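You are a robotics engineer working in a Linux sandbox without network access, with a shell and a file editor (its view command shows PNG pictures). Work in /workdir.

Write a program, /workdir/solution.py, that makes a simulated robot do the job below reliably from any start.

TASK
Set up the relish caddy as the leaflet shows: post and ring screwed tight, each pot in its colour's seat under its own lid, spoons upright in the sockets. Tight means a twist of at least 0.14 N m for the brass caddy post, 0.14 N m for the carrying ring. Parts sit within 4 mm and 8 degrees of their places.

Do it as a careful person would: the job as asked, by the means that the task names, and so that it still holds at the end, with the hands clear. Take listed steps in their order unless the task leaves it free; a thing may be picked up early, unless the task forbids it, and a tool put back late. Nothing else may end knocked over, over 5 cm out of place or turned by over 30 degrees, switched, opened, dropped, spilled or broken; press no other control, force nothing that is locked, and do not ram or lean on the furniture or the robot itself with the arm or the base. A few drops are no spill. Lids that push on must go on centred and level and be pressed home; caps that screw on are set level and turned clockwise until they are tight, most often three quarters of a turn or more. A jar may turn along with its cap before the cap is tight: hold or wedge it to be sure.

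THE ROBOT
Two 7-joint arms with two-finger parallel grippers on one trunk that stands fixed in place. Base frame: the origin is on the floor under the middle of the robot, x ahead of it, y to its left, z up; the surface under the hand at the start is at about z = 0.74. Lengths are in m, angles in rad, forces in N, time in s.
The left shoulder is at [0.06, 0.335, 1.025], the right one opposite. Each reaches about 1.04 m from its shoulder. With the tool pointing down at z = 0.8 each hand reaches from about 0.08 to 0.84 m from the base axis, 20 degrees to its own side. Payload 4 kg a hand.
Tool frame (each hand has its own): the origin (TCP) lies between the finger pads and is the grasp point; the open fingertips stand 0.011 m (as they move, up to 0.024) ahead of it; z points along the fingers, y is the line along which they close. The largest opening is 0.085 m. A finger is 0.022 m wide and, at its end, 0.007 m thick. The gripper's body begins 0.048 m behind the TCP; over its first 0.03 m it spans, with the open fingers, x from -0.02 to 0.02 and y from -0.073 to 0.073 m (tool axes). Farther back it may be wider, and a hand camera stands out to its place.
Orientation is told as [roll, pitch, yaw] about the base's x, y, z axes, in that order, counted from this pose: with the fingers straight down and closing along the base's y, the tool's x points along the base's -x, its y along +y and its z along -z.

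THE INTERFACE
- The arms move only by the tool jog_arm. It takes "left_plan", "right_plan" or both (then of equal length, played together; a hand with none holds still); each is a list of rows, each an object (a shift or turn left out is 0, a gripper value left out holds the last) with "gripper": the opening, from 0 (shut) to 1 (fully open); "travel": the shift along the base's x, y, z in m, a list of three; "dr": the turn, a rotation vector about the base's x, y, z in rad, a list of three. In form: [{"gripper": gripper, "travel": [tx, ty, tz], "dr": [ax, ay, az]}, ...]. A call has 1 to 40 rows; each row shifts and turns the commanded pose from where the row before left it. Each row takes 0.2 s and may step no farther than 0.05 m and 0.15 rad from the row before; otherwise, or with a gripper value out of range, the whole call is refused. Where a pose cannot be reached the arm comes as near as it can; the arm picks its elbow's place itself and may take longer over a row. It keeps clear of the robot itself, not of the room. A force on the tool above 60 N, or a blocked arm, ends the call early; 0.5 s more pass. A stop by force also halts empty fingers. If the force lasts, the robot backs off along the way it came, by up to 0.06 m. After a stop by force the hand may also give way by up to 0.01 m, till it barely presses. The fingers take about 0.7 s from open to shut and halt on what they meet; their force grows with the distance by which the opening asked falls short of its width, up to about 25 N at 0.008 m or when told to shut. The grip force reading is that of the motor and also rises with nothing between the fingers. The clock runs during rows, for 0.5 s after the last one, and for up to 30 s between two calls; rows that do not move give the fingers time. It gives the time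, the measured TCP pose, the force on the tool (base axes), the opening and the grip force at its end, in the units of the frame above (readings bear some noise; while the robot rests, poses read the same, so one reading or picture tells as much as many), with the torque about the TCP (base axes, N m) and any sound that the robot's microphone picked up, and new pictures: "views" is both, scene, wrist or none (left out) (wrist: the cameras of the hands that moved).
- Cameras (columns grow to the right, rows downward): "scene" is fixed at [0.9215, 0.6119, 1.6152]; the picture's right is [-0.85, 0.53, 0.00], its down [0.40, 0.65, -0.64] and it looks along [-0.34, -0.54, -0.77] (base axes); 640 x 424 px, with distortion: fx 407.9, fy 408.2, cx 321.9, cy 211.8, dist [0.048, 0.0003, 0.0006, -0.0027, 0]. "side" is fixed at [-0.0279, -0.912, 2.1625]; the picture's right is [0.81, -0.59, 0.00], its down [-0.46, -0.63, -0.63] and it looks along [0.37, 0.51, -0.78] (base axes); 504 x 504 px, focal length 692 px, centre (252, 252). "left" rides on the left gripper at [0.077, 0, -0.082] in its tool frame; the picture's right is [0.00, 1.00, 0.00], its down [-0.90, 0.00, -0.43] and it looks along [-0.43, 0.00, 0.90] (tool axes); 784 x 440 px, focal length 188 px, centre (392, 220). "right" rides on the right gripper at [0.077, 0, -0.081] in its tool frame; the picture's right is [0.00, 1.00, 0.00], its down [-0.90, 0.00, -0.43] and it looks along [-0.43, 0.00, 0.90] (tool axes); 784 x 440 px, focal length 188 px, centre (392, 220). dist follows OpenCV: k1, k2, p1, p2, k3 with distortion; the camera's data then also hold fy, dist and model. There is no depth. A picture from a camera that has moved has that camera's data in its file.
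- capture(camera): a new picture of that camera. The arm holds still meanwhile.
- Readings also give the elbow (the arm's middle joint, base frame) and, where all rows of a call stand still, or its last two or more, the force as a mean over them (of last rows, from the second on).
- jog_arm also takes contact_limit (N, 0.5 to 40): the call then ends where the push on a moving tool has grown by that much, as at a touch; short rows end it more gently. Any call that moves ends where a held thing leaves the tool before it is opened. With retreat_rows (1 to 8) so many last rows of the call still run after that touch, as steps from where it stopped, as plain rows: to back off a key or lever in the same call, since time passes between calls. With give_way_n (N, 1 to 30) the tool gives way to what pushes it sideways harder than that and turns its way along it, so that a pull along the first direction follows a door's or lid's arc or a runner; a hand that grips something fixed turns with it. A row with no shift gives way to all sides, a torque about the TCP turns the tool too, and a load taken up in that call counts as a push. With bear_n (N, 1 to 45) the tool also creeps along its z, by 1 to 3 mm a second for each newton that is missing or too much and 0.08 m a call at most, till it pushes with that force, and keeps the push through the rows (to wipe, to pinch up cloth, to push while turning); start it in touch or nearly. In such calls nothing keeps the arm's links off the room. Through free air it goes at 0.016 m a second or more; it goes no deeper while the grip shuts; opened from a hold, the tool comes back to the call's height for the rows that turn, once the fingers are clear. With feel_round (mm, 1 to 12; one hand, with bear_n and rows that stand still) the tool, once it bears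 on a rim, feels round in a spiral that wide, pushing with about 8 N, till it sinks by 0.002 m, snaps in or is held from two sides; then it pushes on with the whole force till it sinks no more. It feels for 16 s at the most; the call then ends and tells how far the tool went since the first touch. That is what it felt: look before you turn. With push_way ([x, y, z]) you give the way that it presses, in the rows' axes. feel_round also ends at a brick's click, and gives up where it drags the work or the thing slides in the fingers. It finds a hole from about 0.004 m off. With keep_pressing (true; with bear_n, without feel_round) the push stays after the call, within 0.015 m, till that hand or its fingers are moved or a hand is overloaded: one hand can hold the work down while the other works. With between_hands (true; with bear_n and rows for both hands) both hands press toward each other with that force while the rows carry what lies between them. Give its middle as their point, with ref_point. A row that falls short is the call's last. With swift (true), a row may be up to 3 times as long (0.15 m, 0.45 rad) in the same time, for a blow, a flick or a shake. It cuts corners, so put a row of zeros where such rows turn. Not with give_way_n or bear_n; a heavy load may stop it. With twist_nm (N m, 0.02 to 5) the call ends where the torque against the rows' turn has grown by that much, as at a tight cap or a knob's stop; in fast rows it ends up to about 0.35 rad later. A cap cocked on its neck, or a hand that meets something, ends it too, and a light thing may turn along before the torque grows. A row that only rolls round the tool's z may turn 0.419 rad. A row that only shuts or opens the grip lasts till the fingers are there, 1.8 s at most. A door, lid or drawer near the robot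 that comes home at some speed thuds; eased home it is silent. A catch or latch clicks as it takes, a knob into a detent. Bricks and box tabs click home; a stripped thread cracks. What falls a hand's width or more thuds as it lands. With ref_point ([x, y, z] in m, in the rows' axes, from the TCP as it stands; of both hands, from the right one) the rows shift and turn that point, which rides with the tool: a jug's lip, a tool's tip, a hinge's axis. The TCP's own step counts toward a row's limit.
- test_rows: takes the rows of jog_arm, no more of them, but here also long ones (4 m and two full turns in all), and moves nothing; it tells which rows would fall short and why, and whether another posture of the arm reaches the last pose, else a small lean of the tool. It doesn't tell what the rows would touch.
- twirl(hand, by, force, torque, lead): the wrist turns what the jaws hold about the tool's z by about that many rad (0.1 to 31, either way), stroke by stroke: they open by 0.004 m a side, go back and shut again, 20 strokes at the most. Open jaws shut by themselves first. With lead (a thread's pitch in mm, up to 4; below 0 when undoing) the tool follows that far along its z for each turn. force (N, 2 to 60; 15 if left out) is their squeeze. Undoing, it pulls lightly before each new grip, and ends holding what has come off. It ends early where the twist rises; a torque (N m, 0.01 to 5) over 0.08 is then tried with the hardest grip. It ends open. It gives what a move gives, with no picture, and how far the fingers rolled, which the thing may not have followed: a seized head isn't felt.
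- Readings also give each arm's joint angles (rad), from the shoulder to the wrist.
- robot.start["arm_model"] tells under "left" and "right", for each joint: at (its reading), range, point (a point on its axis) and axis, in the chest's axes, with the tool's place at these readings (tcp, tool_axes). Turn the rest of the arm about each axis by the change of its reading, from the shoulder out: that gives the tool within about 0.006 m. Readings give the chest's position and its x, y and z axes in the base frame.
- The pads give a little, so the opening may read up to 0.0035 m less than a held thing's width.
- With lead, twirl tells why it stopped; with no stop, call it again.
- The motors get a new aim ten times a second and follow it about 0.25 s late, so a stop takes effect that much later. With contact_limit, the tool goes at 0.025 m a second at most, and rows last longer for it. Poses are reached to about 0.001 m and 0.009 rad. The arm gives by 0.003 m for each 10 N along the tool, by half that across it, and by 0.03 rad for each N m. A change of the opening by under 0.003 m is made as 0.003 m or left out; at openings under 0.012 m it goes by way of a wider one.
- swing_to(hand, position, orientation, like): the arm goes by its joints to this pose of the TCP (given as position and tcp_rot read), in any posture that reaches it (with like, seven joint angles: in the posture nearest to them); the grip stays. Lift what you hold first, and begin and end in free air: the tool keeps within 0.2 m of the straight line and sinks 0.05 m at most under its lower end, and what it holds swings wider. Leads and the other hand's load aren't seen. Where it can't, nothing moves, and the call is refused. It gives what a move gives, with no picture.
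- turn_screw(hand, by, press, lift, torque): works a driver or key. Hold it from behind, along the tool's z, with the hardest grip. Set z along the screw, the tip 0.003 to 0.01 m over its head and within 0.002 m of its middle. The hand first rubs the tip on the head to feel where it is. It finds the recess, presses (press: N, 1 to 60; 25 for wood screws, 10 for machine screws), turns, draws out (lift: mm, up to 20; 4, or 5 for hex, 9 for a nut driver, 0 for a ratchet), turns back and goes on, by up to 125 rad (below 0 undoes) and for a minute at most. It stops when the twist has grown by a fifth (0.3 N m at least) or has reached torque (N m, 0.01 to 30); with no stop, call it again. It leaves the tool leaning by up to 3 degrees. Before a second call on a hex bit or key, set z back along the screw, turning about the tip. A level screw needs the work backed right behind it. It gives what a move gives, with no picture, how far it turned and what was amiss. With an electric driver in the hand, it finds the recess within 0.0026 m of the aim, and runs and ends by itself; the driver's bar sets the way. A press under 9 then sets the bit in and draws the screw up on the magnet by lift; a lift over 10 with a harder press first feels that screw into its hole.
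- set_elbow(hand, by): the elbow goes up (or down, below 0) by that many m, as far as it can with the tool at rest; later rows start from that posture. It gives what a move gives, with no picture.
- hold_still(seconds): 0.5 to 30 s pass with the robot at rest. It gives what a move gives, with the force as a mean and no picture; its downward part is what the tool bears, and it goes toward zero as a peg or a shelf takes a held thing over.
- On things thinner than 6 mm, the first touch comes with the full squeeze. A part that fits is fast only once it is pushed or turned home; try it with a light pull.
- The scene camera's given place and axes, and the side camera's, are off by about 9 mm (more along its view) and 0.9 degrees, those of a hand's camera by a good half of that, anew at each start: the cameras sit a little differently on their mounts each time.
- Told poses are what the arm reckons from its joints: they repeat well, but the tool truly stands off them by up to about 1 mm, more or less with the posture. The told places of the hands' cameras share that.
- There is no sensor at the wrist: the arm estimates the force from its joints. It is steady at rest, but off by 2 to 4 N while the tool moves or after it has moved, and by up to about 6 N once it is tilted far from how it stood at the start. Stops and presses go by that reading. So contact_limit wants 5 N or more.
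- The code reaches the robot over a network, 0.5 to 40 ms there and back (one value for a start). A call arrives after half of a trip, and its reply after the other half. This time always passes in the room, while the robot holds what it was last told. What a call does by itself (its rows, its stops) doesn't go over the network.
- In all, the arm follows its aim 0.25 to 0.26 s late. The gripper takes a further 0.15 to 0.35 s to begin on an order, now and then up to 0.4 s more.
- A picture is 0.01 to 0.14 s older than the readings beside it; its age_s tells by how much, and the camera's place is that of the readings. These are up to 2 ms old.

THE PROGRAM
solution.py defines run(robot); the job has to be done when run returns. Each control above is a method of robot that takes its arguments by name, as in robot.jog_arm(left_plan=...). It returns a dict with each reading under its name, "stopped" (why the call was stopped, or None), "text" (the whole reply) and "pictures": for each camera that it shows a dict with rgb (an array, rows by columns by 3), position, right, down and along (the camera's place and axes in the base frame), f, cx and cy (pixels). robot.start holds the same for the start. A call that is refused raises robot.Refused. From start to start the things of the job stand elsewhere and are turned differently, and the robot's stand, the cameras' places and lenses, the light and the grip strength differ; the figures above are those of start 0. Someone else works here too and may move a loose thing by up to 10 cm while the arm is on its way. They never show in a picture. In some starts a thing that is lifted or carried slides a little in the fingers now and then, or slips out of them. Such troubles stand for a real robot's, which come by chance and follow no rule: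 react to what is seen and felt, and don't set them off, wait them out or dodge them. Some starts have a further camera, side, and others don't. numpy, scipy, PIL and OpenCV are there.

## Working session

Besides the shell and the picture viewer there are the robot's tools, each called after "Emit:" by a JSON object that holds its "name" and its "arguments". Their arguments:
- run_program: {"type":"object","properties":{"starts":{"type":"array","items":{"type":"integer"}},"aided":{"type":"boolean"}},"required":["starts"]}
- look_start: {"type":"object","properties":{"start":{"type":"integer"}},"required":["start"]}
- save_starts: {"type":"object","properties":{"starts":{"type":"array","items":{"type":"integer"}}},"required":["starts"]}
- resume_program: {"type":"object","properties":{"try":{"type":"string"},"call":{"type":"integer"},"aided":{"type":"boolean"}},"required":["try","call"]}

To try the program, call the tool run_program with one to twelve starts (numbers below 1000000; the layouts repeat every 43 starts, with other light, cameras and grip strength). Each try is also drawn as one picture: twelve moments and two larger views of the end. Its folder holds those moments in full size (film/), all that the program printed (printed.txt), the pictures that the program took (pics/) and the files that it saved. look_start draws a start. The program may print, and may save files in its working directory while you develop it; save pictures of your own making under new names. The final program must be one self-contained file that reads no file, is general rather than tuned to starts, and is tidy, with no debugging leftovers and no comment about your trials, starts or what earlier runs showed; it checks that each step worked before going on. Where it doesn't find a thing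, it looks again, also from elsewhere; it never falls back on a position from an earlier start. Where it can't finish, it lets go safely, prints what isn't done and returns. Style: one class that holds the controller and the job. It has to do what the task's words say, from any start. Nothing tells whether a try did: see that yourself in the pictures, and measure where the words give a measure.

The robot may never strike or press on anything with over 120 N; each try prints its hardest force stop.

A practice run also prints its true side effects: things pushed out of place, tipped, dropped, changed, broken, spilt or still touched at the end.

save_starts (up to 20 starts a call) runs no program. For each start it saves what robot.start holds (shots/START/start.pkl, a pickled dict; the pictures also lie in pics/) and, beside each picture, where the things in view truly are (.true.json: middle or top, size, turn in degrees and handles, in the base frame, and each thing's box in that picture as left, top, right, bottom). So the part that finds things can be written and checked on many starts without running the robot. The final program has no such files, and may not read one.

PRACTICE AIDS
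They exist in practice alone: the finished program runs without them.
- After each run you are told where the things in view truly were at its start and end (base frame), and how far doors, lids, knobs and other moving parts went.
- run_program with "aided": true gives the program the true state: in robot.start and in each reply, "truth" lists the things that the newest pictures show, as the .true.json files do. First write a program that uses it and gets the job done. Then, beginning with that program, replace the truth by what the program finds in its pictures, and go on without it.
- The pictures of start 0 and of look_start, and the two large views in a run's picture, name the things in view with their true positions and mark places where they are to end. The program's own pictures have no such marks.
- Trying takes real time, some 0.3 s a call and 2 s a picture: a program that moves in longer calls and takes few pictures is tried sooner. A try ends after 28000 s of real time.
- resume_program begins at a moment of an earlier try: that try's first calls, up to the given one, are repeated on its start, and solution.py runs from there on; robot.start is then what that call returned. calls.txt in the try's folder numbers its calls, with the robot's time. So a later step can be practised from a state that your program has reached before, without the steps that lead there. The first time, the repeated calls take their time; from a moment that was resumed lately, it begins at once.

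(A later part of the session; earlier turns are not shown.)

Emit:
{"name": "run_program", "arguments": {"starts": [20,27,35,2,9,30], "aided": true}}

```text
start 20: the program ran to its end; ended at 154 s after 88 calls; force stops 0; side effects: cd disc is still touched; picture: runs/016_start20/film.png
truly, at the start (base frame, m): caddy foot middle [0.671, 0.138, 0.773], turned 28.0 degrees; caddy turntable middle [0.615, 0.465, 0.761], turned -55.0 degrees; red relish pot middle [0.631, -0.21, 0.771], turned -92.0 degrees; red pot lid middle [0.544, -0.13, 0.759], turned -92.0 degrees; green relish pot middle [0.636, -0.058, 0.771], turned -92.0 degrees; green pot lid middle [0.539, -0.282, 0.759], turned -92.0 degrees; yellow relish pot middle [0.629, -0.285, 0.771], turned -92.0 degrees; yellow pot lid middle [0.547, -0.055, 0.759], turned -92.0 degrees; blue relish pot middle [0.634, -0.134, 0.771], turned -92.0 degrees; blue pot lid middle [0.541, -0.206, 0.759], turned -92.0 degrees; relish spoon middle [0.718, -0.084, 0.793], turned -92.0 degrees; relish spoon middle [0.716, -0.144, 0.793], turned -92.0 degrees; relish spoon middle [0.714, -0.204, 0.793], turned -92.0 degrees; relish spoon middle [0.712, -0.264, 0.793], turned -92.0 degrees; brass caddy post middle [0.69, 0.315, 0.791], turned -90.0 degrees; carrying ring middle [0.54, 0.315, 0.771], turned -90.0 degrees
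truly, at the end (base frame, m): caddy foot middle [0.591, 0.079, 0.773], turned 21.0 degrees; caddy turntable middle [0.591, 0.078, 0.848], turned -47.0 degrees; red relish pot middle [0.631, -0.21, 0.771], turned -92.0 degrees; red pot lid middle [0.544, -0.13, 0.759], turned -92.0 degrees; green relish pot middle [0.636, -0.058, 0.771], turned -92.0 degrees; green pot lid middle [0.539, -0.282, 0.759], turned -92.0 degrees; yellow relish pot middle [0.629, -0.285, 0.771], turned -92.0 degrees; yellow pot lid middle [0.547, -0.055, 0.759], turned -92.0 degrees; blue relish pot middle [0.634, -0.134, 0.771], turned -92.0 degrees; blue pot lid middle [0.541, -0.206, 0.759], turned -92.0 degrees; relish spoon middle [0.718, -0.084, 0.793], turned -92.0 degrees; relish spoon middle [0.716, -0.144, 0.793], turned -92.0 degrees; relish spoon middle [0.714, -0.204, 0.793], turned -92.0 degrees; relish spoon middle [0.712, -0.264, 0.793], turned -92.0 degrees; brass caddy post middle [0.69, 0.315, 0.791], turned -90.0 degrees; carrying ring middle [0.54, 0.315, 0.771], turned -90.0 degrees
3 105s      measure_load turntable ok 0.63/0.99/0.80 d0.4 err[0.4 0.9 0.2] dyaw 0.4
43 105s      track foot NOT 0.17/0.29/0.35 d13.4 err[55.5 40.8 0.5]
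43 105s      seek foot ok 0.85/0.56/0.51 d66.9 err[1.9 0.7 0.5]
47 111s      measure_load turntable NOT 0.17/0.54/0.84 d6.0 err[-1.0 -0.5 1.8] tilt 0.2/true 34 dyaw -1.0
47 111s      track foot NOT 0.18/0.72/0.34 d9.6 err[26.9 19.7 0.5]
47 111s      seek foot ok 0.78/0.99/0.40 d32.6 err[0.7 0.3 0.5]
51 115s      measure_load turntable NOT 0.18/0.57/0.84 d5.7 err[-1.0 -0.7 1.7] tilt 0.2/true 34 dyaw -1.0
51 115s      track foot ok 0.66/0.99/0.33 d0.7 err[0.4 -0.3 0.5]
52 118s   SLID turntable [-1.4 -0.4 2.1] tilt 33 at [0.594, 0.08, 0.827]
54 121s   lower stop [-0.1 0.6 28.3] F [-1.2, -1.0, -3.3] o 0.0279
59 125s      measure_load turntable ok 0.60/0.99/0.83 d1.3 err[0.2 0.9 -0.2] tilt 6.0/true 6 dyaw -0.6
59 125s      track foot NOT 0.63/0.29/0.36 d0.3 err[0.4 -0.3 0.5]
63 129s      measure_load turntable ok 0.63/0.98/0.78 d0.2 err[0.6 0.3 -0.4] dyaw -0.3
63 129s      track foot NOT 0.52/0.25/0.32 d4.8 err[0.4 -0.3 0.5]
67 132s      measure_load turntable ok 0.64/0.99/0.78 d0.1 err[0.6 0.3 0.5] dyaw -0.3
67 132s      track foot NOT 0.51/0.24/0.32 d3.4 err[0.4 -0.3 0.5]
71 136s      measure_load turntable ok 0.63/0.99/0.78 d0.1 err[0.5 0.3 0.6] dyaw -0.3
71 136s      track foot NOT 0.51/0.24/0.32 d5.6 err[0.4 -0.3 0.5]
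75 139s      measure_load turntable ok 0.62/0.99/0.79 d0.2 err[0.2 0.4 0.4] dyaw 0.2
75 139s      track foot NOT 0.41/0.27/0.33 d8.0 err[0.4 -0.3 0.5]
79 143s      measure_load turntable ok 0.61/0.99/0.78 d0.0 err[0.7 0.5 0.3] dyaw -0.3
79 143s      track foot NOT 0.68/0.24/0.31 d3.0 err[0.4 -0.3 0.5]
83 147s      measure_load turntable ok 0.63/0.98/0.78 d0.2 err[0.7 0.6 0.5] dyaw -0.3
83 147s      track foot NOT 0.36/0.21/0.33 d11.4 err[0.4 -0.3 0.5]
87 150s      measure_load turntable ok 0.63/0.99/0.79 d0.1 err[0.6 0.7 0.4] tilt 0.5/true 1 dyaw -0.2
87 150s      track foot NOT 0.66/0.24/0.32 d3.1 err[0.4 -0.3 0.5]
   | 88 jog_arm right hand out of reach, approached as far as the arm can: row 5 (row 5: joint 4 at its end (1 is at the shoulder); short by 0.009 m and 0.0 rad)
88 154s   SHORT right [-28.5 -33.7 -0.4] [-0.387, 0.649, -0.785, 2.527, 0.11, -0.504, 0.614] o 0.0
Stopped: the turntable does not go into its place
Not done: turntable, post, ring, yellow pot, blue pot, red pot, green pot, yellow lid, blue lid, red lid, green lid, spoon 1, spoon 2, spoon 3, spoon 4
real 244 cpu 45 MB 264

start 27: the program ran to its end; ended at 150 s after 86 calls; force stops 0; side effects: cd disc is still touched; picture: runs/016_start27/film.png
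truly, at the start (base frame, m): caddy foot middle [0.639, 0.09, 0.773], turned -154.0 degrees; caddy turntable middle [0.658, 0.446, 0.761], turned -52.0 degrees; red relish pot middle [0.68, -0.248, 0.771], turned -90.0 degrees; red pot lid middle [0.59, -0.172, 0.759], turned -90.0 degrees; green relish pot middle [0.68, -0.096, 0.771], turned -90.0 degrees; green pot lid middle [0.59, -0.324, 0.759], turned -90.0 degrees; yellow relish pot middle [0.68, -0.324, 0.771], turned -90.0 degrees; yellow pot lid middle [0.59, -0.096, 0.759], turned -90.0 degrees; blue relish pot middle [0.68, -0.172, 0.771], turned -90.0 degrees; blue pot lid middle [0.59, -0.248, 0.759], turned -90.0 degrees; relish spoon middle [0.762, -0.12, 0.793], turned -90.0 degrees; relish spoon middle [0.762, -0.18, 0.793], turned -90.0 degrees; relish spoon middle [0.762, -0.24, 0.793], turned -90.0 degrees; relish spoon middle [0.762, -0.3, 0.793], turned -90.0 degrees; brass caddy post middle [0.74, 0.299, 0.791], turned -87.0 degrees; carrying ring middle [0.59, 0.292, 0.771], turned -87.0 degrees
truly, at the end (base frame, m): caddy foot middle [0.639, 0.09, 0.773], turned -154.0 degrees; caddy turntable middle [0.639, 0.09, 0.848], turned -50.0 degrees; red relish pot middle [0.68, -0.248, 0.771], turned -90.0 degrees; red pot lid middle [0.59, -0.172, 0.759], turned -90.0 degrees; green relish pot middle [0.68, -0.096, 0.771], turned -90.0 degrees; green pot lid middle [0.59, -0.324, 0.759], turned -90.0 degrees; yellow relish pot middle [0.68, -0.324, 0.771], turned -90.0 degrees; yellow pot lid middle [0.59, -0.096, 0.759], turned -90.0 degrees; blue relish pot middle [0.68, -0.172, 0.771], turned -90.0 degrees; blue pot lid middle [0.59, -0.248, 0.759], turned -90.0 degrees; relish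 spoon middle [0.762, -0.12, 0.793], turned -90.0 degrees; relish spoon middle [0.762, -0.18, 0.793], turned -90.0 degrees; relish spoon middle [0.762, -0.24, 0.793], turned -90.0 degrees; relish spoon middle [0.762, -0.3, 0.793], turned -90.0 degrees; brass caddy post middle [0.74, 0.299, 0.791], turned -87.0 degrees; carrying ring middle [0.59, 0.292, 0.771], turned -87.0 degrees
2s      seek turntable ok 0.75/1.00/1.00 err[-11.8 -1.3 0.5] dyaw -0.6
22 52s      seek ring ok 0.59/0.95/1.00 err[-12.5 -0.0 1.0] dyaw -3.4
24 64s      seek post ok 0.60/0.99/1.00 err[-12.9 -1.8 0.0]
32 83s calibrate left True [-11.0 -3.6 6.4] [-0.01  0.06 -0.07]  err[-0.8 -0.7 0.5] dyaw -0.4
32 83s settle_foot
34 88s      track foot ok 0.67/0.99/0.93 d1.1 err[-0.7 0.6 0.5]
34 88s pick turntable
36 91s      track turntable ok 0.73/0.99/0.89 d0.2 err[-0.8 -0.5 0.5] dyaw -0.4
39 94s      seen turntable 0.67/0.99/0.75 d0.6  err[-0.4 -0.1 0.5] dyaw -0.3
41 96s set_in turntable
45 108s      measure_load turntable ok 0.59/0.99/0.79 d0.9 err[-0.3 0.6 0.2] dyaw 0.5
45 108s      track foot NOT 0.70/0.15/0.30 d3.0 err[-0.7 0.6 0.5]
49 112s      measure_load turntable ok 0.59/0.99/0.79 d0.2 err[-0.1 0.4 0.1] dyaw 0.4
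49 112s      track foot NOT 0.67/0.13/0.27 d3.3 err[-0.7 0.6 0.5]
53 116s      measure_load turntable ok 0.57/0.99/0.79 d0.3 err[-0.4 0.9 0.1] dyaw 0.6
53 116s      track foot NOT 0.68/0.13/0.27 d3.2 err[-0.7 0.6 0.5]
57 120s      measure_load turntable ok 0.57/0.99/0.79 d0.1 err[-0.2 0.1 0.7] dyaw 0.0
57 120s      track foot NOT 0.71/0.15/0.27 d4.2 err[-0.7 0.6 0.5]
61 124s      measure_load turntable ok 0.59/0.99/0.79 d0.2 err[-0.3 0.0 0.5] dyaw 0.0
61 124s      track foot NOT 0.67/0.18/0.29 d4.0 err[-0.7 0.6 0.5]
65 128s      measure_load turntable ok 0.59/0.99/0.79 d0.1 err[-0.3 0.5 0.4] dyaw -0.0
65 128s      track foot NOT 0.70/0.13/0.26 d3.5 err[-0.7 0.6 0.5]
69 132s      measure_load turntable ok 0.59/0.99/0.79 d0.2 err[-0.3 0.1 -0.1] dyaw -0.5
69 132s      track foot NOT 0.68/0.13/0.26 d3.2 err[-0.7 0.6 0.5]
73 136s      measure_load turntable ok 0.56/0.99/0.79 d0.2 err[0.0 0.1 -0.1] dyaw 0.1
73 136s      track foot NOT 0.72/0.13/0.27 d3.4 err[-0.7 0.6 0.5]
77 139s      measure_load turntable ok 0.59/0.99/0.79 d0.2 err[-0.2 0.0 -0.2] dyaw 0.1
77 139s      track foot NOT 0.73/0.13/0.28 d3.1 err[-0.7 0.6 0.5]
81 143s      measure_load turntable ok 0.59/0.99/0.79 d0.2 err[-0.8 -0.0 0.8] tilt 0.4/true 1 dyaw -0.4
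81 143s      track foot NOT 0.68/0.13/0.28 d2.8 err[-0.7 0.6 0.5]
85 147s      measure_load turntable ok 0.59/0.99/0.79 d0.2 err[-0.3 0.1 0.6] dyaw 0.0
85 147s      track foot NOT 0.71/0.13/0.27 d2.8 err[-0.7 0.6 0.5]
Stopped: the turntable does not go into its place
Not done: turntable, post, ring, yellow pot, blue pot, red pot, green pot, yellow lid, blue lid, red lid, green lid, spoon 1, spoon 2, spoon 3, spoon 4
real 249 cpu 45 MB 274

start 35: the program ran to its end; ended at 145 s after 84 calls; force stops 0; side effects: cd disc is still touched; picture: runs/016_start35/film.png
truly, at the start (base frame, m): caddy foot middle [0.671, 0.156, 0.773], turned -8.0 degrees; caddy turntable middle [0.584, 0.48, 0.761], turned -43.0 degrees; red relish pot middle [0.63, -0.198, 0.771], turned -90.0 degrees; red pot lid middle [0.54, -0.122, 0.759], turned -90.0 degrees; green relish pot middle [0.63, -0.046, 0.771], turned -90.0 degrees; green pot lid middle [0.54, -0.274, 0.759], turned -90.0 degrees; yellow relish pot middle [0.63, -0.274, 0.771], turned -90.0 degrees; yellow pot lid middle [0.54, -0.046, 0.759], turned -90.0 degrees; blue relish pot middle [0.63, -0.122, 0.771], turned -90.0 degrees; blue pot lid middle [0.54, -0.198, 0.759], turned -90.0 degrees; relish spoon middle [0.712, -0.07, 0.793], turned -90.0 degrees; relish spoon middle [0.712, -0.13, 0.793], turned -90.0 degrees; relish spoon middle [0.712, -0.19, 0.793], turned -90.0 degrees; relish spoon middle [0.712, -0.25, 0.793], turned -90.0 degrees; brass caddy post middle [0.69, 0.349, 0.791], turned -78.0 degrees; carrying ring middle [0.543, 0.317, 0.771], turned -78.0 degrees
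truly, at the end (base frame, m): caddy foot middle [0.671, 0.156, 0.773], turned -8.0 degrees; caddy turntable middle [0.671, 0.157, 0.848], turned -50.0 degrees; red relish pot middle [0.63, -0.198, 0.771], turned -90.0 degrees; red pot lid middle [0.54, -0.122, 0.759], turned -90.0 degrees; green relish pot middle [0.63, -0.046, 0.771], turned -90.0 degrees; green pot lid middle [0.54, -0.274, 0.759], turned -90.0 degrees; yellow relish pot middle [0.63, -0.274, 0.771], turned -90.0 degrees; yellow pot lid middle [0.54, -0.046, 0.759], turned -90.0 degrees; blue relish pot middle [0.63, -0.122, 0.771], turned -90.0 degrees; blue pot lid middle [0.54, -0.198, 0.759], turned -90.0 degrees; relish spoon middle [0.712, -0.07, 0.793], turned -90.0 degrees; relish spoon middle [0.712, -0.13, 0.793], turned -90.0 degrees; relish spoon middle [0.712, -0.19, 0.793], turned -90.0 degrees; relish spoon middle [0.712, -0.25, 0.793], turned -90.0 degrees; brass caddy post middle [0.69, 0.349, 0.791], turned -78.0 degrees; carrying ring middle [0.543, 0.317, 0.771], turned -78.0 degrees
.7 0.5]
22 52s      seek turntable ok 0.71/0.99/1.00 err[0.7 -4.9 0.5] dyaw 0.0
22 52s      seek post ok 0.54/0.99/1.00 err[-0.4 -5.1 0.0]
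22 52s      seek ring ok 0.49/0.91/1.00 err[0.1 -4.1 1.0] dyaw -5.5
30 79s calibrate left True [-1.8 4.2 -3.1] [ 0.08  0.12 -0.19]  err[0.1 -1.1 0.5] dyaw 0.2
30 79s settle_foot
32 84s      track foot ok 0.69/0.99/0.93 d0.5 err[-0.3 0.0 0.5]
32 84s pick turntable
34 87s      track turntable ok 0.72/0.99/0.90 d0.3 err[0.1 -0.8 0.5] dyaw 0.2
37 89s      seen turntable 0.69/0.99/0.76 d0.2  err[-0.1 -0.7 0.5] dyaw 0.1
39 92s set_in turntable
43 104s      measure_load turntable ok 0.67/0.99/0.79 d0.3 err[-0.9 -0.2 0.4] dyaw -0.2
43 104s      track foot NOT 0.69/0.18/0.31 d1.9 err[-0.3 0.0 0.5]
47 108s      measure_load turntable ok 0.66/0.99/0.79 d0.3 err[-0.9 -0.2 0.4] dyaw -0.1
47 108s      track foot NOT 0.72/0.18/0.31 d2.0 err[-0.3 0.0 0.5]
51 111s      measure_load turntable ok 0.67/0.99/0.79 d0.1 err[-1.0 -0.2 0.1] dyaw -0.2
51 111s      track foot NOT 0.71/0.21/0.31 d2.2 err[-0.3 0.0 0.5]
55 115s      measure_load turntable ok 0.66/0.99/0.79 d0.1 err[-1.0 -0.1 0.2] dyaw -0.1
55 115s      track foot NOT 0.73/0.19/0.31 d2.1 err[-0.3 0.0 0.5]
59 119s      measure_load turntable ok 0.67/0.99/0.79 d0.2 err[-0.6 -0.4 0.1] dyaw -0.1
59 119s      track foot NOT 0.72/0.18/0.31 d2.2 err[-0.3 0.0 0.5]
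63 123s      measure_load turntable ok 0.66/0.99/0.79 d0.1 err[-0.7 -0.4 -0.0] dyaw -0.1
63 123s      track foot NOT 0.71/0.19/0.32 d1.9 err[-0.3 0.0 0.5]
67 127s      measure_load turntable ok 0.67/0.99/0.80 d0.4 err[-0.7 -0.4 0.0] dyaw 0.4
67 127s      track foot NOT 0.74/0.19/0.31 d2.2 err[-0.3 0.0 0.5]
71 131s      measure_load turntable ok 0.68/0.99/0.79 d0.2 err[-1.0 -0.9 0.1] dyaw -0.1
71 131s      track foot NOT 0.74/0.19/0.31 d2.0 err[-0.3 0.0 0.5]
75 135s      measure_load turntable ok 0.67/0.99/0.79 d0.1 err[-0.9 -0.9 0.2] dyaw -0.1
75 135s      track foot NOT 0.70/0.19/0.31 d2.0 err[-0.3 0.0 0.5]
79 138s      measure_load turntable ok 0.67/0.99/0.79 d0.2 err[-1.0 -0.4 0.5] dyaw -0.1
79 138s      track foot NOT 0.72/0.18/0.31 d2.0 err[-0.3 0.0 0.5]
83 142s      measure_load turntable ok 0.68/0.99/0.79 d0.1 err[-1.0 -0.3 0.5] dyaw -0.1
83 142s      track foot NOT 0.68/0.18/0.31 d2.1 err[-0.3 0.0 0.5]
Stopped: the turntable does not go into its place
Not done: turntable, post, ring, yellow pot, blue pot, red pot, green pot, yellow lid, blue lid, red lid, green lid, spoon 1, spoon 2, spoon 3, spoon 4
real 229 cpu 45 MB 262

start 2: the program ran to its end; ended at 141 s after 84 calls; force stops 0; side effects: cd disc is still touched; picture: runs/016_start2/film.png
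truly, at the start (base frame, m): caddy foot middle [0.7, 0.124, 0.773], turned 96.0 degrees; caddy turntable middle [0.645, 0.422, 0.761], turned -51.0 degrees; red relish pot middle [0.68, -0.229, 0.771], turned -87.0 degrees; red pot lid middle [0.587, -0.157, 0.759], turned -87.0 degrees; green relish pot middle [0.674, -0.077, 0.771], turned -87.0 degrees; green pot lid middle [0.594, -0.308, 0.759], turned -87.0 degrees; yellow relish pot middle [0.684, -0.304, 0.771], turned -87.0 degrees; yellow pot lid middle [0.584, -0.081, 0.759], turned -87.0 degrees; blue relish pot middle [0.677, -0.153, 0.771], turned -87.0 degrees; blue pot lid middle [0.59, -0.233, 0.759], turned -87.0 degrees; relish spoon middle [0.757, -0.097, 0.793], turned -87.0 degrees; relish spoon middle [0.759, -0.157, 0.793], turned -87.0 degrees; relish spoon middle [0.762, -0.217, 0.793], turned -87.0 degrees; relish spoon middle [0.765, -0.277, 0.793], turned -87.0 degrees; brass caddy post middle [0.732, 0.278, 0.791], turned -86.0 degrees; carrying ring middle [0.582, 0.267, 0.771], turned -86.0 degrees
truly, at the end (base frame, m): caddy foot middle [0.7, 0.124, 0.773], turned 96.0 degrees; caddy turntable middle [0.7, 0.124, 0.848], turned -50.0 degrees; red relish pot middle [0.68, -0.229, 0.771], turned -87.0 degrees; red pot lid middle [0.587, -0.157, 0.759], turned -87.0 degrees; green relish pot middle [0.674, -0.077, 0.771], turned -87.0 degrees; green pot lid middle [0.594, -0.308, 0.759], turned -87.0 degrees; yellow relish pot middle [0.684, -0.304, 0.771], turned -87.0 degrees; yellow pot lid middle [0.584, -0.081, 0.759], turned -87.0 degrees; blue relish pot middle [0.677, -0.153, 0.771], turned -87.0 degrees; blue pot lid middle [0.59, -0.233, 0.759], turned -87.0 degrees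; relish spoon middle [0.757, -0.097, 0.793], turned -87.0 degrees; relish spoon middle [0.759, -0.157, 0.793], turned -87.0 degrees; relish spoon middle [0.762, -0.217, 0.793], turned -87.0 degrees; relish spoon middle [0.765, -0.277, 0.793], turned -87.0 degrees; brass caddy post middle [0.732, 0.278, 0.791], turned -86.0 degrees; carrying ring middle [0.582, 0.267, 0.771], turned -86.0 degrees
] dyaw 0.1
22 51s      seek post ok 0.59/0.99/1.00 err[-0.3 5.1 0.0]
22 51s      seek ring ok 0.59/0.93/1.00 err[-0.1 5.6 1.0] dyaw -1.4
30 78s calibrate left True [3.0 -3.8 1.1] [ 0.46 -0.13 -0.22]  err[0.2 -0.3 0.5] dyaw 0.4
30 78s settle_foot
32 82s      track foot ok 0.72/0.99/0.94 d0.2 err[-0.2 -0.2 0.5]
32 82s pick turntable
34 85s      track turntable ok 0.72/0.99/0.92 d0.1 err[0.2 -0.3 0.5] dyaw 0.4
37 88s      seen turntable 0.68/0.99/0.74 d0.5  err[0.4 0.2 0.5] dyaw 0.4
39 91s set_in turntable
43 102s      measure_load turntable ok 0.62/0.99/0.80 d0.7 err[0.0 0.2 -0.4] dyaw -0.1
43 102s      track foot NOT 0.67/0.24/0.32 d1.0 err[-0.2 -0.2 0.5]
47 106s      measure_load turntable ok 0.63/0.99/0.80 d0.3 err[-0.5 -0.2 -0.4] dyaw -0.1
47 106s      track foot NOT 0.67/0.19/0.32 d1.1 err[-0.2 -0.2 0.5]
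51 110s      measure_load turntable ok 0.64/0.99/0.79 d0.3 err[-0.7 0.1 0.6] dyaw -0.1
51 110s      track foot NOT 0.73/0.22/0.32 d1.0 err[-0.2 -0.2 0.5]
55 113s      measure_load turntable ok 0.66/0.99/0.79 d0.4 err[-0.7 -0.3 0.6] tilt 0.2/true 1 dyaw -0.1
55 113s      track foot NOT 0.67/0.23/0.32 d0.8 err[-0.2 -0.2 0.5]
59 116s      measure_load turntable ok 0.66/0.99/0.79 d0.1 err[-0.7 -0.3 0.5] tilt 0.2/true 1 dyaw -0.1
59 116s      track foot NOT 0.65/0.22/0.32 d0.7 err[-0.2 -0.2 0.5]
63 120s      measure_load turntable ok 0.66/0.99/0.79 d0.4 err[-0.6 -0.3 0.3] dyaw -0.1
63 120s      track foot NOT 0.66/0.23/0.32 d1.0 err[-0.2 -0.2 0.5]
67 124s      measure_load turntable ok 0.66/0.99/0.79 d0.0 err[-0.5 -0.3 -0.6] dyaw -0.1
67 124s      track foot NOT 0.70/0.24/0.32 d1.0 err[-0.2 -0.2 0.5]
71 127s      measure_load turntable ok 0.66/0.99/0.79 d0.1 err[-0.6 0.3 0.5] tilt 0.3/true 1 dyaw 0.4
71 127s      track foot NOT 0.66/0.22/0.32 d1.0 err[-0.2 -0.2 0.5]
75 130s      measure_load turntable ok 0.67/0.99/0.79 d0.4 err[-0.0 -0.3 0.2] dyaw -0.1
75 130s      track foot NOT 0.71/0.24/0.32 d1.0 err[-0.2 -0.2 0.5]
79 134s      measure_load turntable ok 0.65/0.99/0.80 d0.3 err[-0.3 0.4 0.3] dyaw -0.1
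79 134s      track foot NOT 0.64/0.18/0.32 d0.8 err[-0.2 -0.2 0.5]
83 138s      measure_load turntable ok 0.67/0.99/0.79 d0.5 err[-0.3 -0.5 0.2] tilt 0.3/true 1 dyaw -0.1
83 138s      track foot NOT 0.65/0.24/0.32 d0.8 err[-0.2 -0.2 0.5]
Stopped: the turntable does not go into its place
Not done: turntable, post, ring, yellow pot, blue pot, red pot, green pot, yellow lid, blue lid, red lid, green lid, spoon 1, spoon 2, spoon 3, spoon 4
real 237 cpu 45 MB 264

start 9: the program ran to its end; ended at 144 s after 84 calls; force stops 0; side effects: cd disc is still touched; picture: runs/016_start9/film.png
truly, at the start (base frame, m): caddy foot middle [0.536, 0.142, 0.773], turned 0.0 degrees; caddy turntable middle [0.613, 0.47, 0.761], turned -56.0 degrees; red relish pot middle [0.627, -0.209, 0.771], turned -89.0 degrees; red pot lid middle [0.536, -0.135, 0.759], turned -89.0 degrees; green relish pot middle [0.624, -0.057, 0.771], turned -89.0 degrees; green pot lid middle [0.539, -0.287, 0.759], turned -89.0 degrees; yellow relish pot middle [0.629, -0.285, 0.771], turned -89.0 degrees; yellow pot lid middle [0.534, -0.059, 0.759], turned -89.0 degrees; blue relish pot middle [0.626, -0.133, 0.771], turned -89.0 degrees; blue pot lid middle [0.537, -0.211, 0.759], turned -89.0 degrees; relish spoon middle [0.707, -0.079, 0.793], turned -89.0 degrees; relish spoon middle [0.708, -0.139, 0.793], turned -89.0 degrees; relish spoon middle [0.709, -0.199, 0.793], turned -89.0 degrees; relish spoon middle [0.71, -0.259, 0.793], turned -89.0 degrees; brass caddy post middle [0.686, 0.319, 0.791], turned -91.0 degrees; carrying ring middle [0.536, 0.321, 0.771], turned -91.0 degrees
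truly, at the end (base frame, m): caddy foot middle [0.536, 0.142, 0.773], turned 0.0 degrees; caddy turntable middle [0.536, 0.141, 0.848], turned -50.0 degrees; red relish pot middle [0.627, -0.209, 0.771], turned -89.0 degrees; red pot lid middle [0.536, -0.135, 0.759], turned -89.0 degrees; green relish pot middle [0.624, -0.057, 0.771], turned -89.0 degrees; green pot lid middle [0.539, -0.287, 0.759], turned -89.0 degrees; yellow relish pot middle [0.629, -0.285, 0.771], turned -89.0 degrees; yellow pot lid middle [0.534, -0.059, 0.759], turned -89.0 degrees; blue relish pot middle [0.626, -0.133, 0.771], turned -89.0 degrees; blue pot lid middle [0.537, -0.211, 0.759], turned -89.0 degrees; relish spoon middle [0.707, -0.079, 0.793], turned -89.0 degrees; relish spoon middle [0.708, -0.139, 0.793], turned -89.0 degrees; relish spoon middle [0.709, -0.199, 0.793], turned -89.0 degrees; relish spoon middle [0.71, -0.259, 0.793], turned -89.0 degrees; brass caddy post middle [0.686, 0.319, 0.791], turned -91.0 degrees; carrying ring middle [0.536, 0.321, 0.771], turned -91.0 degrees
0.24  0.44]  err[0.0 -0.4 0.5] dyaw 0.1
30 80s settle_foot
32 84s      track foot ok 0.74/0.99/0.92 d0.6 err[0.1 -0.1 0.5]
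32 84s pick turntable
34 87s      track turntable ok 0.74/0.99/0.89 d0.3 err[-0.3 -0.2 0.5] dyaw 0.1
37 90s      seen turntable 0.71/0.99/0.78 d0.3  err[-0.0 -0.1 0.5] dyaw 0.1
39 94s set_in turntable
43 105s      measure_load turntable ok 0.65/0.99/0.79 d0.9 err[-0.3 0.6 0.8] dyaw -0.2
43 105s      track foot NOT 0.63/0.21/0.32 d1.1 err[0.1 -0.1 0.5]
47 109s      measure_load turntable ok 0.64/0.99/0.79 d0.2 err[0.2 1.0 0.5] dyaw -0.2
47 109s      track foot NOT 0.80/0.19/0.30 d3.2 err[0.1 -0.1 0.5]
51 113s      measure_load turntable ok 0.64/0.99/0.79 d0.0 err[0.2 1.1 0.5] dyaw -0.2
51 113s      track foot NOT 0.80/0.18/0.30 d3.2 err[0.1 -0.1 0.5]
55 116s      measure_load turntable ok 0.63/0.99/0.79 d0.2 err[0.2 0.9 0.5] dyaw -0.2
55 116s      track foot NOT 0.85/0.18/0.30 d3.3 err[0.1 -0.1 0.5]
59 119s      measure_load turntable ok 0.65/0.99/0.79 d0.1 err[0.2 1.0 0.5] dyaw 0.3
59 119s      track foot NOT 0.84/0.19/0.30 d3.2 err[0.1 -0.1 0.5]
63 122s      measure_load turntable ok 0.65/0.99/0.79 d0.3 err[-0.7 1.0 0.4] dyaw 0.3
63 122s      track foot NOT 0.58/0.19/0.32 d1.5 err[0.1 -0.1 0.5]
67 126s      measure_load turntable ok 0.64/0.99/0.80 d0.4 err[-0.5 0.7 0.1] dyaw -0.0
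67 126s      track foot NOT 0.77/0.19/0.30 d3.2 err[0.1 -0.1 0.5]
71 129s      measure_load turntable ok 0.67/0.99/0.80 d0.2 err[-0.5 0.6 0.1] dyaw -0.0
71 129s      track foot NOT 0.72/0.21/0.32 d1.0 err[0.1 -0.1 0.5]
75 133s      measure_load turntable ok 0.65/0.99/0.79 d0.2 err[-0.3 0.2 0.1] dyaw -0.0
75 133s      track foot NOT 0.63/0.20/0.32 d1.1 err[0.1 -0.1 0.5]
79 137s      measure_load turntable ok 0.64/0.99/0.79 d0.1 err[-0.4 0.1 1.1] dyaw 0.0
79 137s      track foot NOT 0.68/0.22/0.32 d1.1 err[0.1 -0.1 0.5]
83 141s      measure_load turntable ok 0.63/0.99/0.79 d0.2 err[-0.2 0.9 0.2] tilt 0.4/true 1 dyaw 0.0
83 141s      track foot NOT 0.73/0.19/0.30 d3.2 err[0.1 -0.1 0.5]
   | 84 jog_arm right hand out of reach, approached as far as the arm can: row 4 (row 4: joint 4 at its end (1 is at the shoulder); short by 0.006 m and 0.0 rad)
84 144s   SHORT right [-48.7 -57.4 0.7] [0.052, 0.639, -0.738, 2.531, -0.255, -0.688, 0.62] o 0.0
Stopped: the turntable does not go into its place
Not done: turntable, post, ring, yellow pot, blue pot, red pot, green pot, yellow lid, blue lid, red lid, green lid, spoon 1, spoon 2, spoon 3, spoon 4
real 232 cpu 44 MB 264

start 30: the program ran to its end; ended at 141 s after 84 calls; force stops 0; side effects: cd disc is still touched; picture: runs/016_start30/film.png
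truly, at the start (base frame, m): caddy foot middle [0.634, 0.132, 0.773], turned 17.0 degrees; caddy turntable middle [0.666, 0.441, 0.761], turned -56.0 degrees; red relish pot middle [0.68, -0.198, 0.771], turned -90.0 degrees; red pot lid middle [0.59, -0.122, 0.759], turned -90.0 degrees; green relish pot middle [0.68, -0.046, 0.771], turned -90.0 degrees; green pot lid middle [0.59, -0.274, 0.759], turned -90.0 degrees; yellow relish pot middle [0.68, -0.274, 0.771], turned -90.0 degrees; yellow pot lid middle [0.59, -0.046, 0.759], turned -90.0 degrees; blue relish pot middle [0.68, -0.122, 0.771], turned -90.0 degrees; blue pot lid middle [0.59, -0.198, 0.759], turned -90.0 degrees; relish spoon middle [0.762, -0.07, 0.793], turned -90.0 degrees; relish spoon middle [0.762, -0.13, 0.793], turned -90.0 degrees; relish spoon middle [0.762, -0.19, 0.793], turned -90.0 degrees; relish spoon middle [0.762, -0.25, 0.793], turned -90.0 degrees; brass caddy post middle [0.739, 0.29, 0.791], turned -91.0 degrees; carrying ring middle [0.589, 0.292, 0.771], turned -91.0 degrees
truly, at the end (base frame, m): caddy foot middle [0.634, 0.132, 0.773], turned 17.0 degrees; caddy turntable middle [0.635, 0.131, 0.848], turned -50.0 degrees; red relish pot middle [0.68, -0.198, 0.771], turned -90.0 degrees; red pot lid middle [0.59, -0.122, 0.759], turned -90.0 degrees; green relish pot middle [0.68, -0.046, 0.771], turned -90.0 degrees; green pot lid middle [0.59, -0.274, 0.759], turned -90.0 degrees; yellow relish pot middle [0.68, -0.274, 0.771], turned -90.0 degrees; yellow pot lid middle [0.59, -0.046, 0.759], turned -90.0 degrees; blue relish pot middle [0.68, -0.122, 0.771], turned -90.0 degrees; blue pot lid middle [0.59, -0.198, 0.759], turned -90.0 degrees; relish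 spoon middle [0.762, -0.07, 0.793], turned -90.0 degrees; relish spoon middle [0.762, -0.13, 0.793], turned -90.0 degrees; relish spoon middle [0.762, -0.19, 0.793], turned -90.0 degrees; relish spoon middle [0.762, -0.25, 0.793], turned -90.0 degrees; brass caddy post middle [0.739, 0.29, 0.791], turned -91.0 degrees; carrying ring middle [0.589, 0.292, 0.771], turned -91.0 degrees
ek turntable ok 0.74/1.00/1.00 err[-3.2 -6.0 0.5] dyaw 0.1
22 51s      seek post ok 0.64/0.98/1.00 err[-3.6 -6.1 0.0]
22 51s      seek ring ok 0.67/0.99/1.00 err[-3.5 -6.3 1.0] dyaw 1.2
30 79s calibrate left True [-4.0 2.2 9.3] [-0.22 -0.15 -0.06]  err[-0.1 -1.1 0.5] dyaw 0.1
30 79s settle_foot
32 83s      track foot ok 0.72/0.99/0.93 d0.9 err[0.3 -1.0 0.5]
32 83s pick turntable
34 86s      track turntable ok 0.75/0.99/0.91 d0.4 err[-0.1 -0.7 0.5] dyaw 0.1
37 89s      seen turntable 0.69/0.99/0.76 d0.2  err[-0.3 -0.7 0.5] dyaw 0.2
39 92s set_in turntable
43 103s      measure_load turntable ok 0.67/0.99/0.79 d0.4 err[-0.0 -0.7 0.6] dyaw 0.2
43 103s      track foot NOT 0.77/0.10/0.23 d2.4 err[0.3 -1.0 0.5]
47 107s      measure_load turntable ok 0.68/0.99/0.79 d0.1 err[0.0 -0.7 0.6] dyaw 0.1
47 107s      track foot NOT 0.74/0.10/0.23 d2.1 err[0.3 -1.0 0.5]
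51 110s      measure_load turntable ok 0.68/0.99/0.79 d0.5 err[-0.3 -0.2 0.6] dyaw 0.1
51 110s      track foot NOT 0.74/0.12/0.23 d2.3 err[0.3 -1.0 0.5]
55 113s      measure_load turntable ok 0.67/0.99/0.79 d0.2 err[-0.3 -0.3 0.7] dyaw 0.1
55 113s      track foot NOT 0.75/0.13/0.23 d2.3 err[0.3 -1.0 0.5]
59 117s      measure_load turntable ok 0.67/0.99/0.79 d0.0 err[-0.3 -0.3 0.7] dyaw 0.1
59 117s      track foot NOT 0.74/0.13/0.23 d2.4 err[0.3 -1.0 0.5]
63 120s      measure_load turntable ok 0.69/0.99/0.79 d0.4 err[-0.8 -0.9 0.1] dyaw 0.1
63 120s      track foot NOT 0.64/0.13/0.25 d1.8 err[0.3 -1.0 0.5]
67 124s      measure_load turntable ok 0.68/0.99/0.79 d0.1 err[-0.7 -0.9 0.2] dyaw 0.1
67 124s      track foot NOT 0.62/0.13/0.26 d0.5 err[0.3 -1.0 0.5]
71 127s      measure_load turntable ok 0.68/0.99/0.79 d0.1 err[-0.8 -0.9 0.1] tilt 0.3/true 1 dyaw 0.1
71 127s      track foot NOT 0.56/0.13/0.26 d0.7 err[0.3 -1.0 0.5]
75 131s      measure_load turntable ok 0.66/0.99/0.79 d0.1 err[-0.8 -0.9 0.1] tilt 0.3/true 1 dyaw 0.1
75 131s      track foot NOT 0.58/0.13/0.26 d0.7 err[0.3 -1.0 0.5]
79 134s      measure_load turntable ok 0.66/0.99/0.79 d0.1 err[-0.8 -0.3 0.8] dyaw 0.1
79 134s      track foot NOT 0.75/0.11/0.23 d2.3 err[0.3 -1.0 0.5]
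83 138s      measure_load turntable ok 0.67/0.99/0.79 d0.1 err[-0.7 -0.2 0.8] dyaw 0.1
83 138s      track foot NOT 0.75/0.11/0.23 d2.2 err[0.3 -1.0 0.5]
Stopped: the turntable does not go into its place
Not done: turntable, post, ring, yellow pot, blue pot, red pot, green pot, yellow lid, blue lid, red lid, green lid, spoon 1, spoon 2, spoon 3, spoon 4
real 243 cpu 45 MB 264
```

```bash
cd /workdir; ls; ls tmp; wc -l tmp/*.py
```

```text
pics
runs
shots
solution.py
start0
tmp
a.png
b.png
base.py
build.py
c.png
clean.py
col.py
d.png
devblock.py
dig.py
dv.py
dw.py
exp011.py
f1.py
f2.py
f3.py
geo.py
job.py
models.py
p.pkl
sheet.py
t1.py
t2.py
t3.py
t4.py
t5.py
t6.py
t7.py
truth.py
vis.py
    50 tmp/base.py
    14 tmp/build.py
  1141 tmp/clean.py
    36 tmp/col.py
    86 tmp/devblock.py
    14 tmp/dig.py
    34 tmp/dv.py
    35 tmp/dw.py
    98 tmp/exp011.py
     8 tmp/f1.py
     8 tmp/f2.py
    14 tmp/f3.py
   107 tmp/geo.py
   705 tmp/job.py
    24 tmp/models.py
    14 tmp/sheet.py
     9 tmp/t1.py
    14 tmp/t2.py
    35 tmp/t3.py
    67 tmp/t4.py
     3 tmp/t5.py
    30 tmp/t6.py
    33 tmp/t7.py
     9 tmp/truth.py
   434 tmp/vis.py
  3022 total
```

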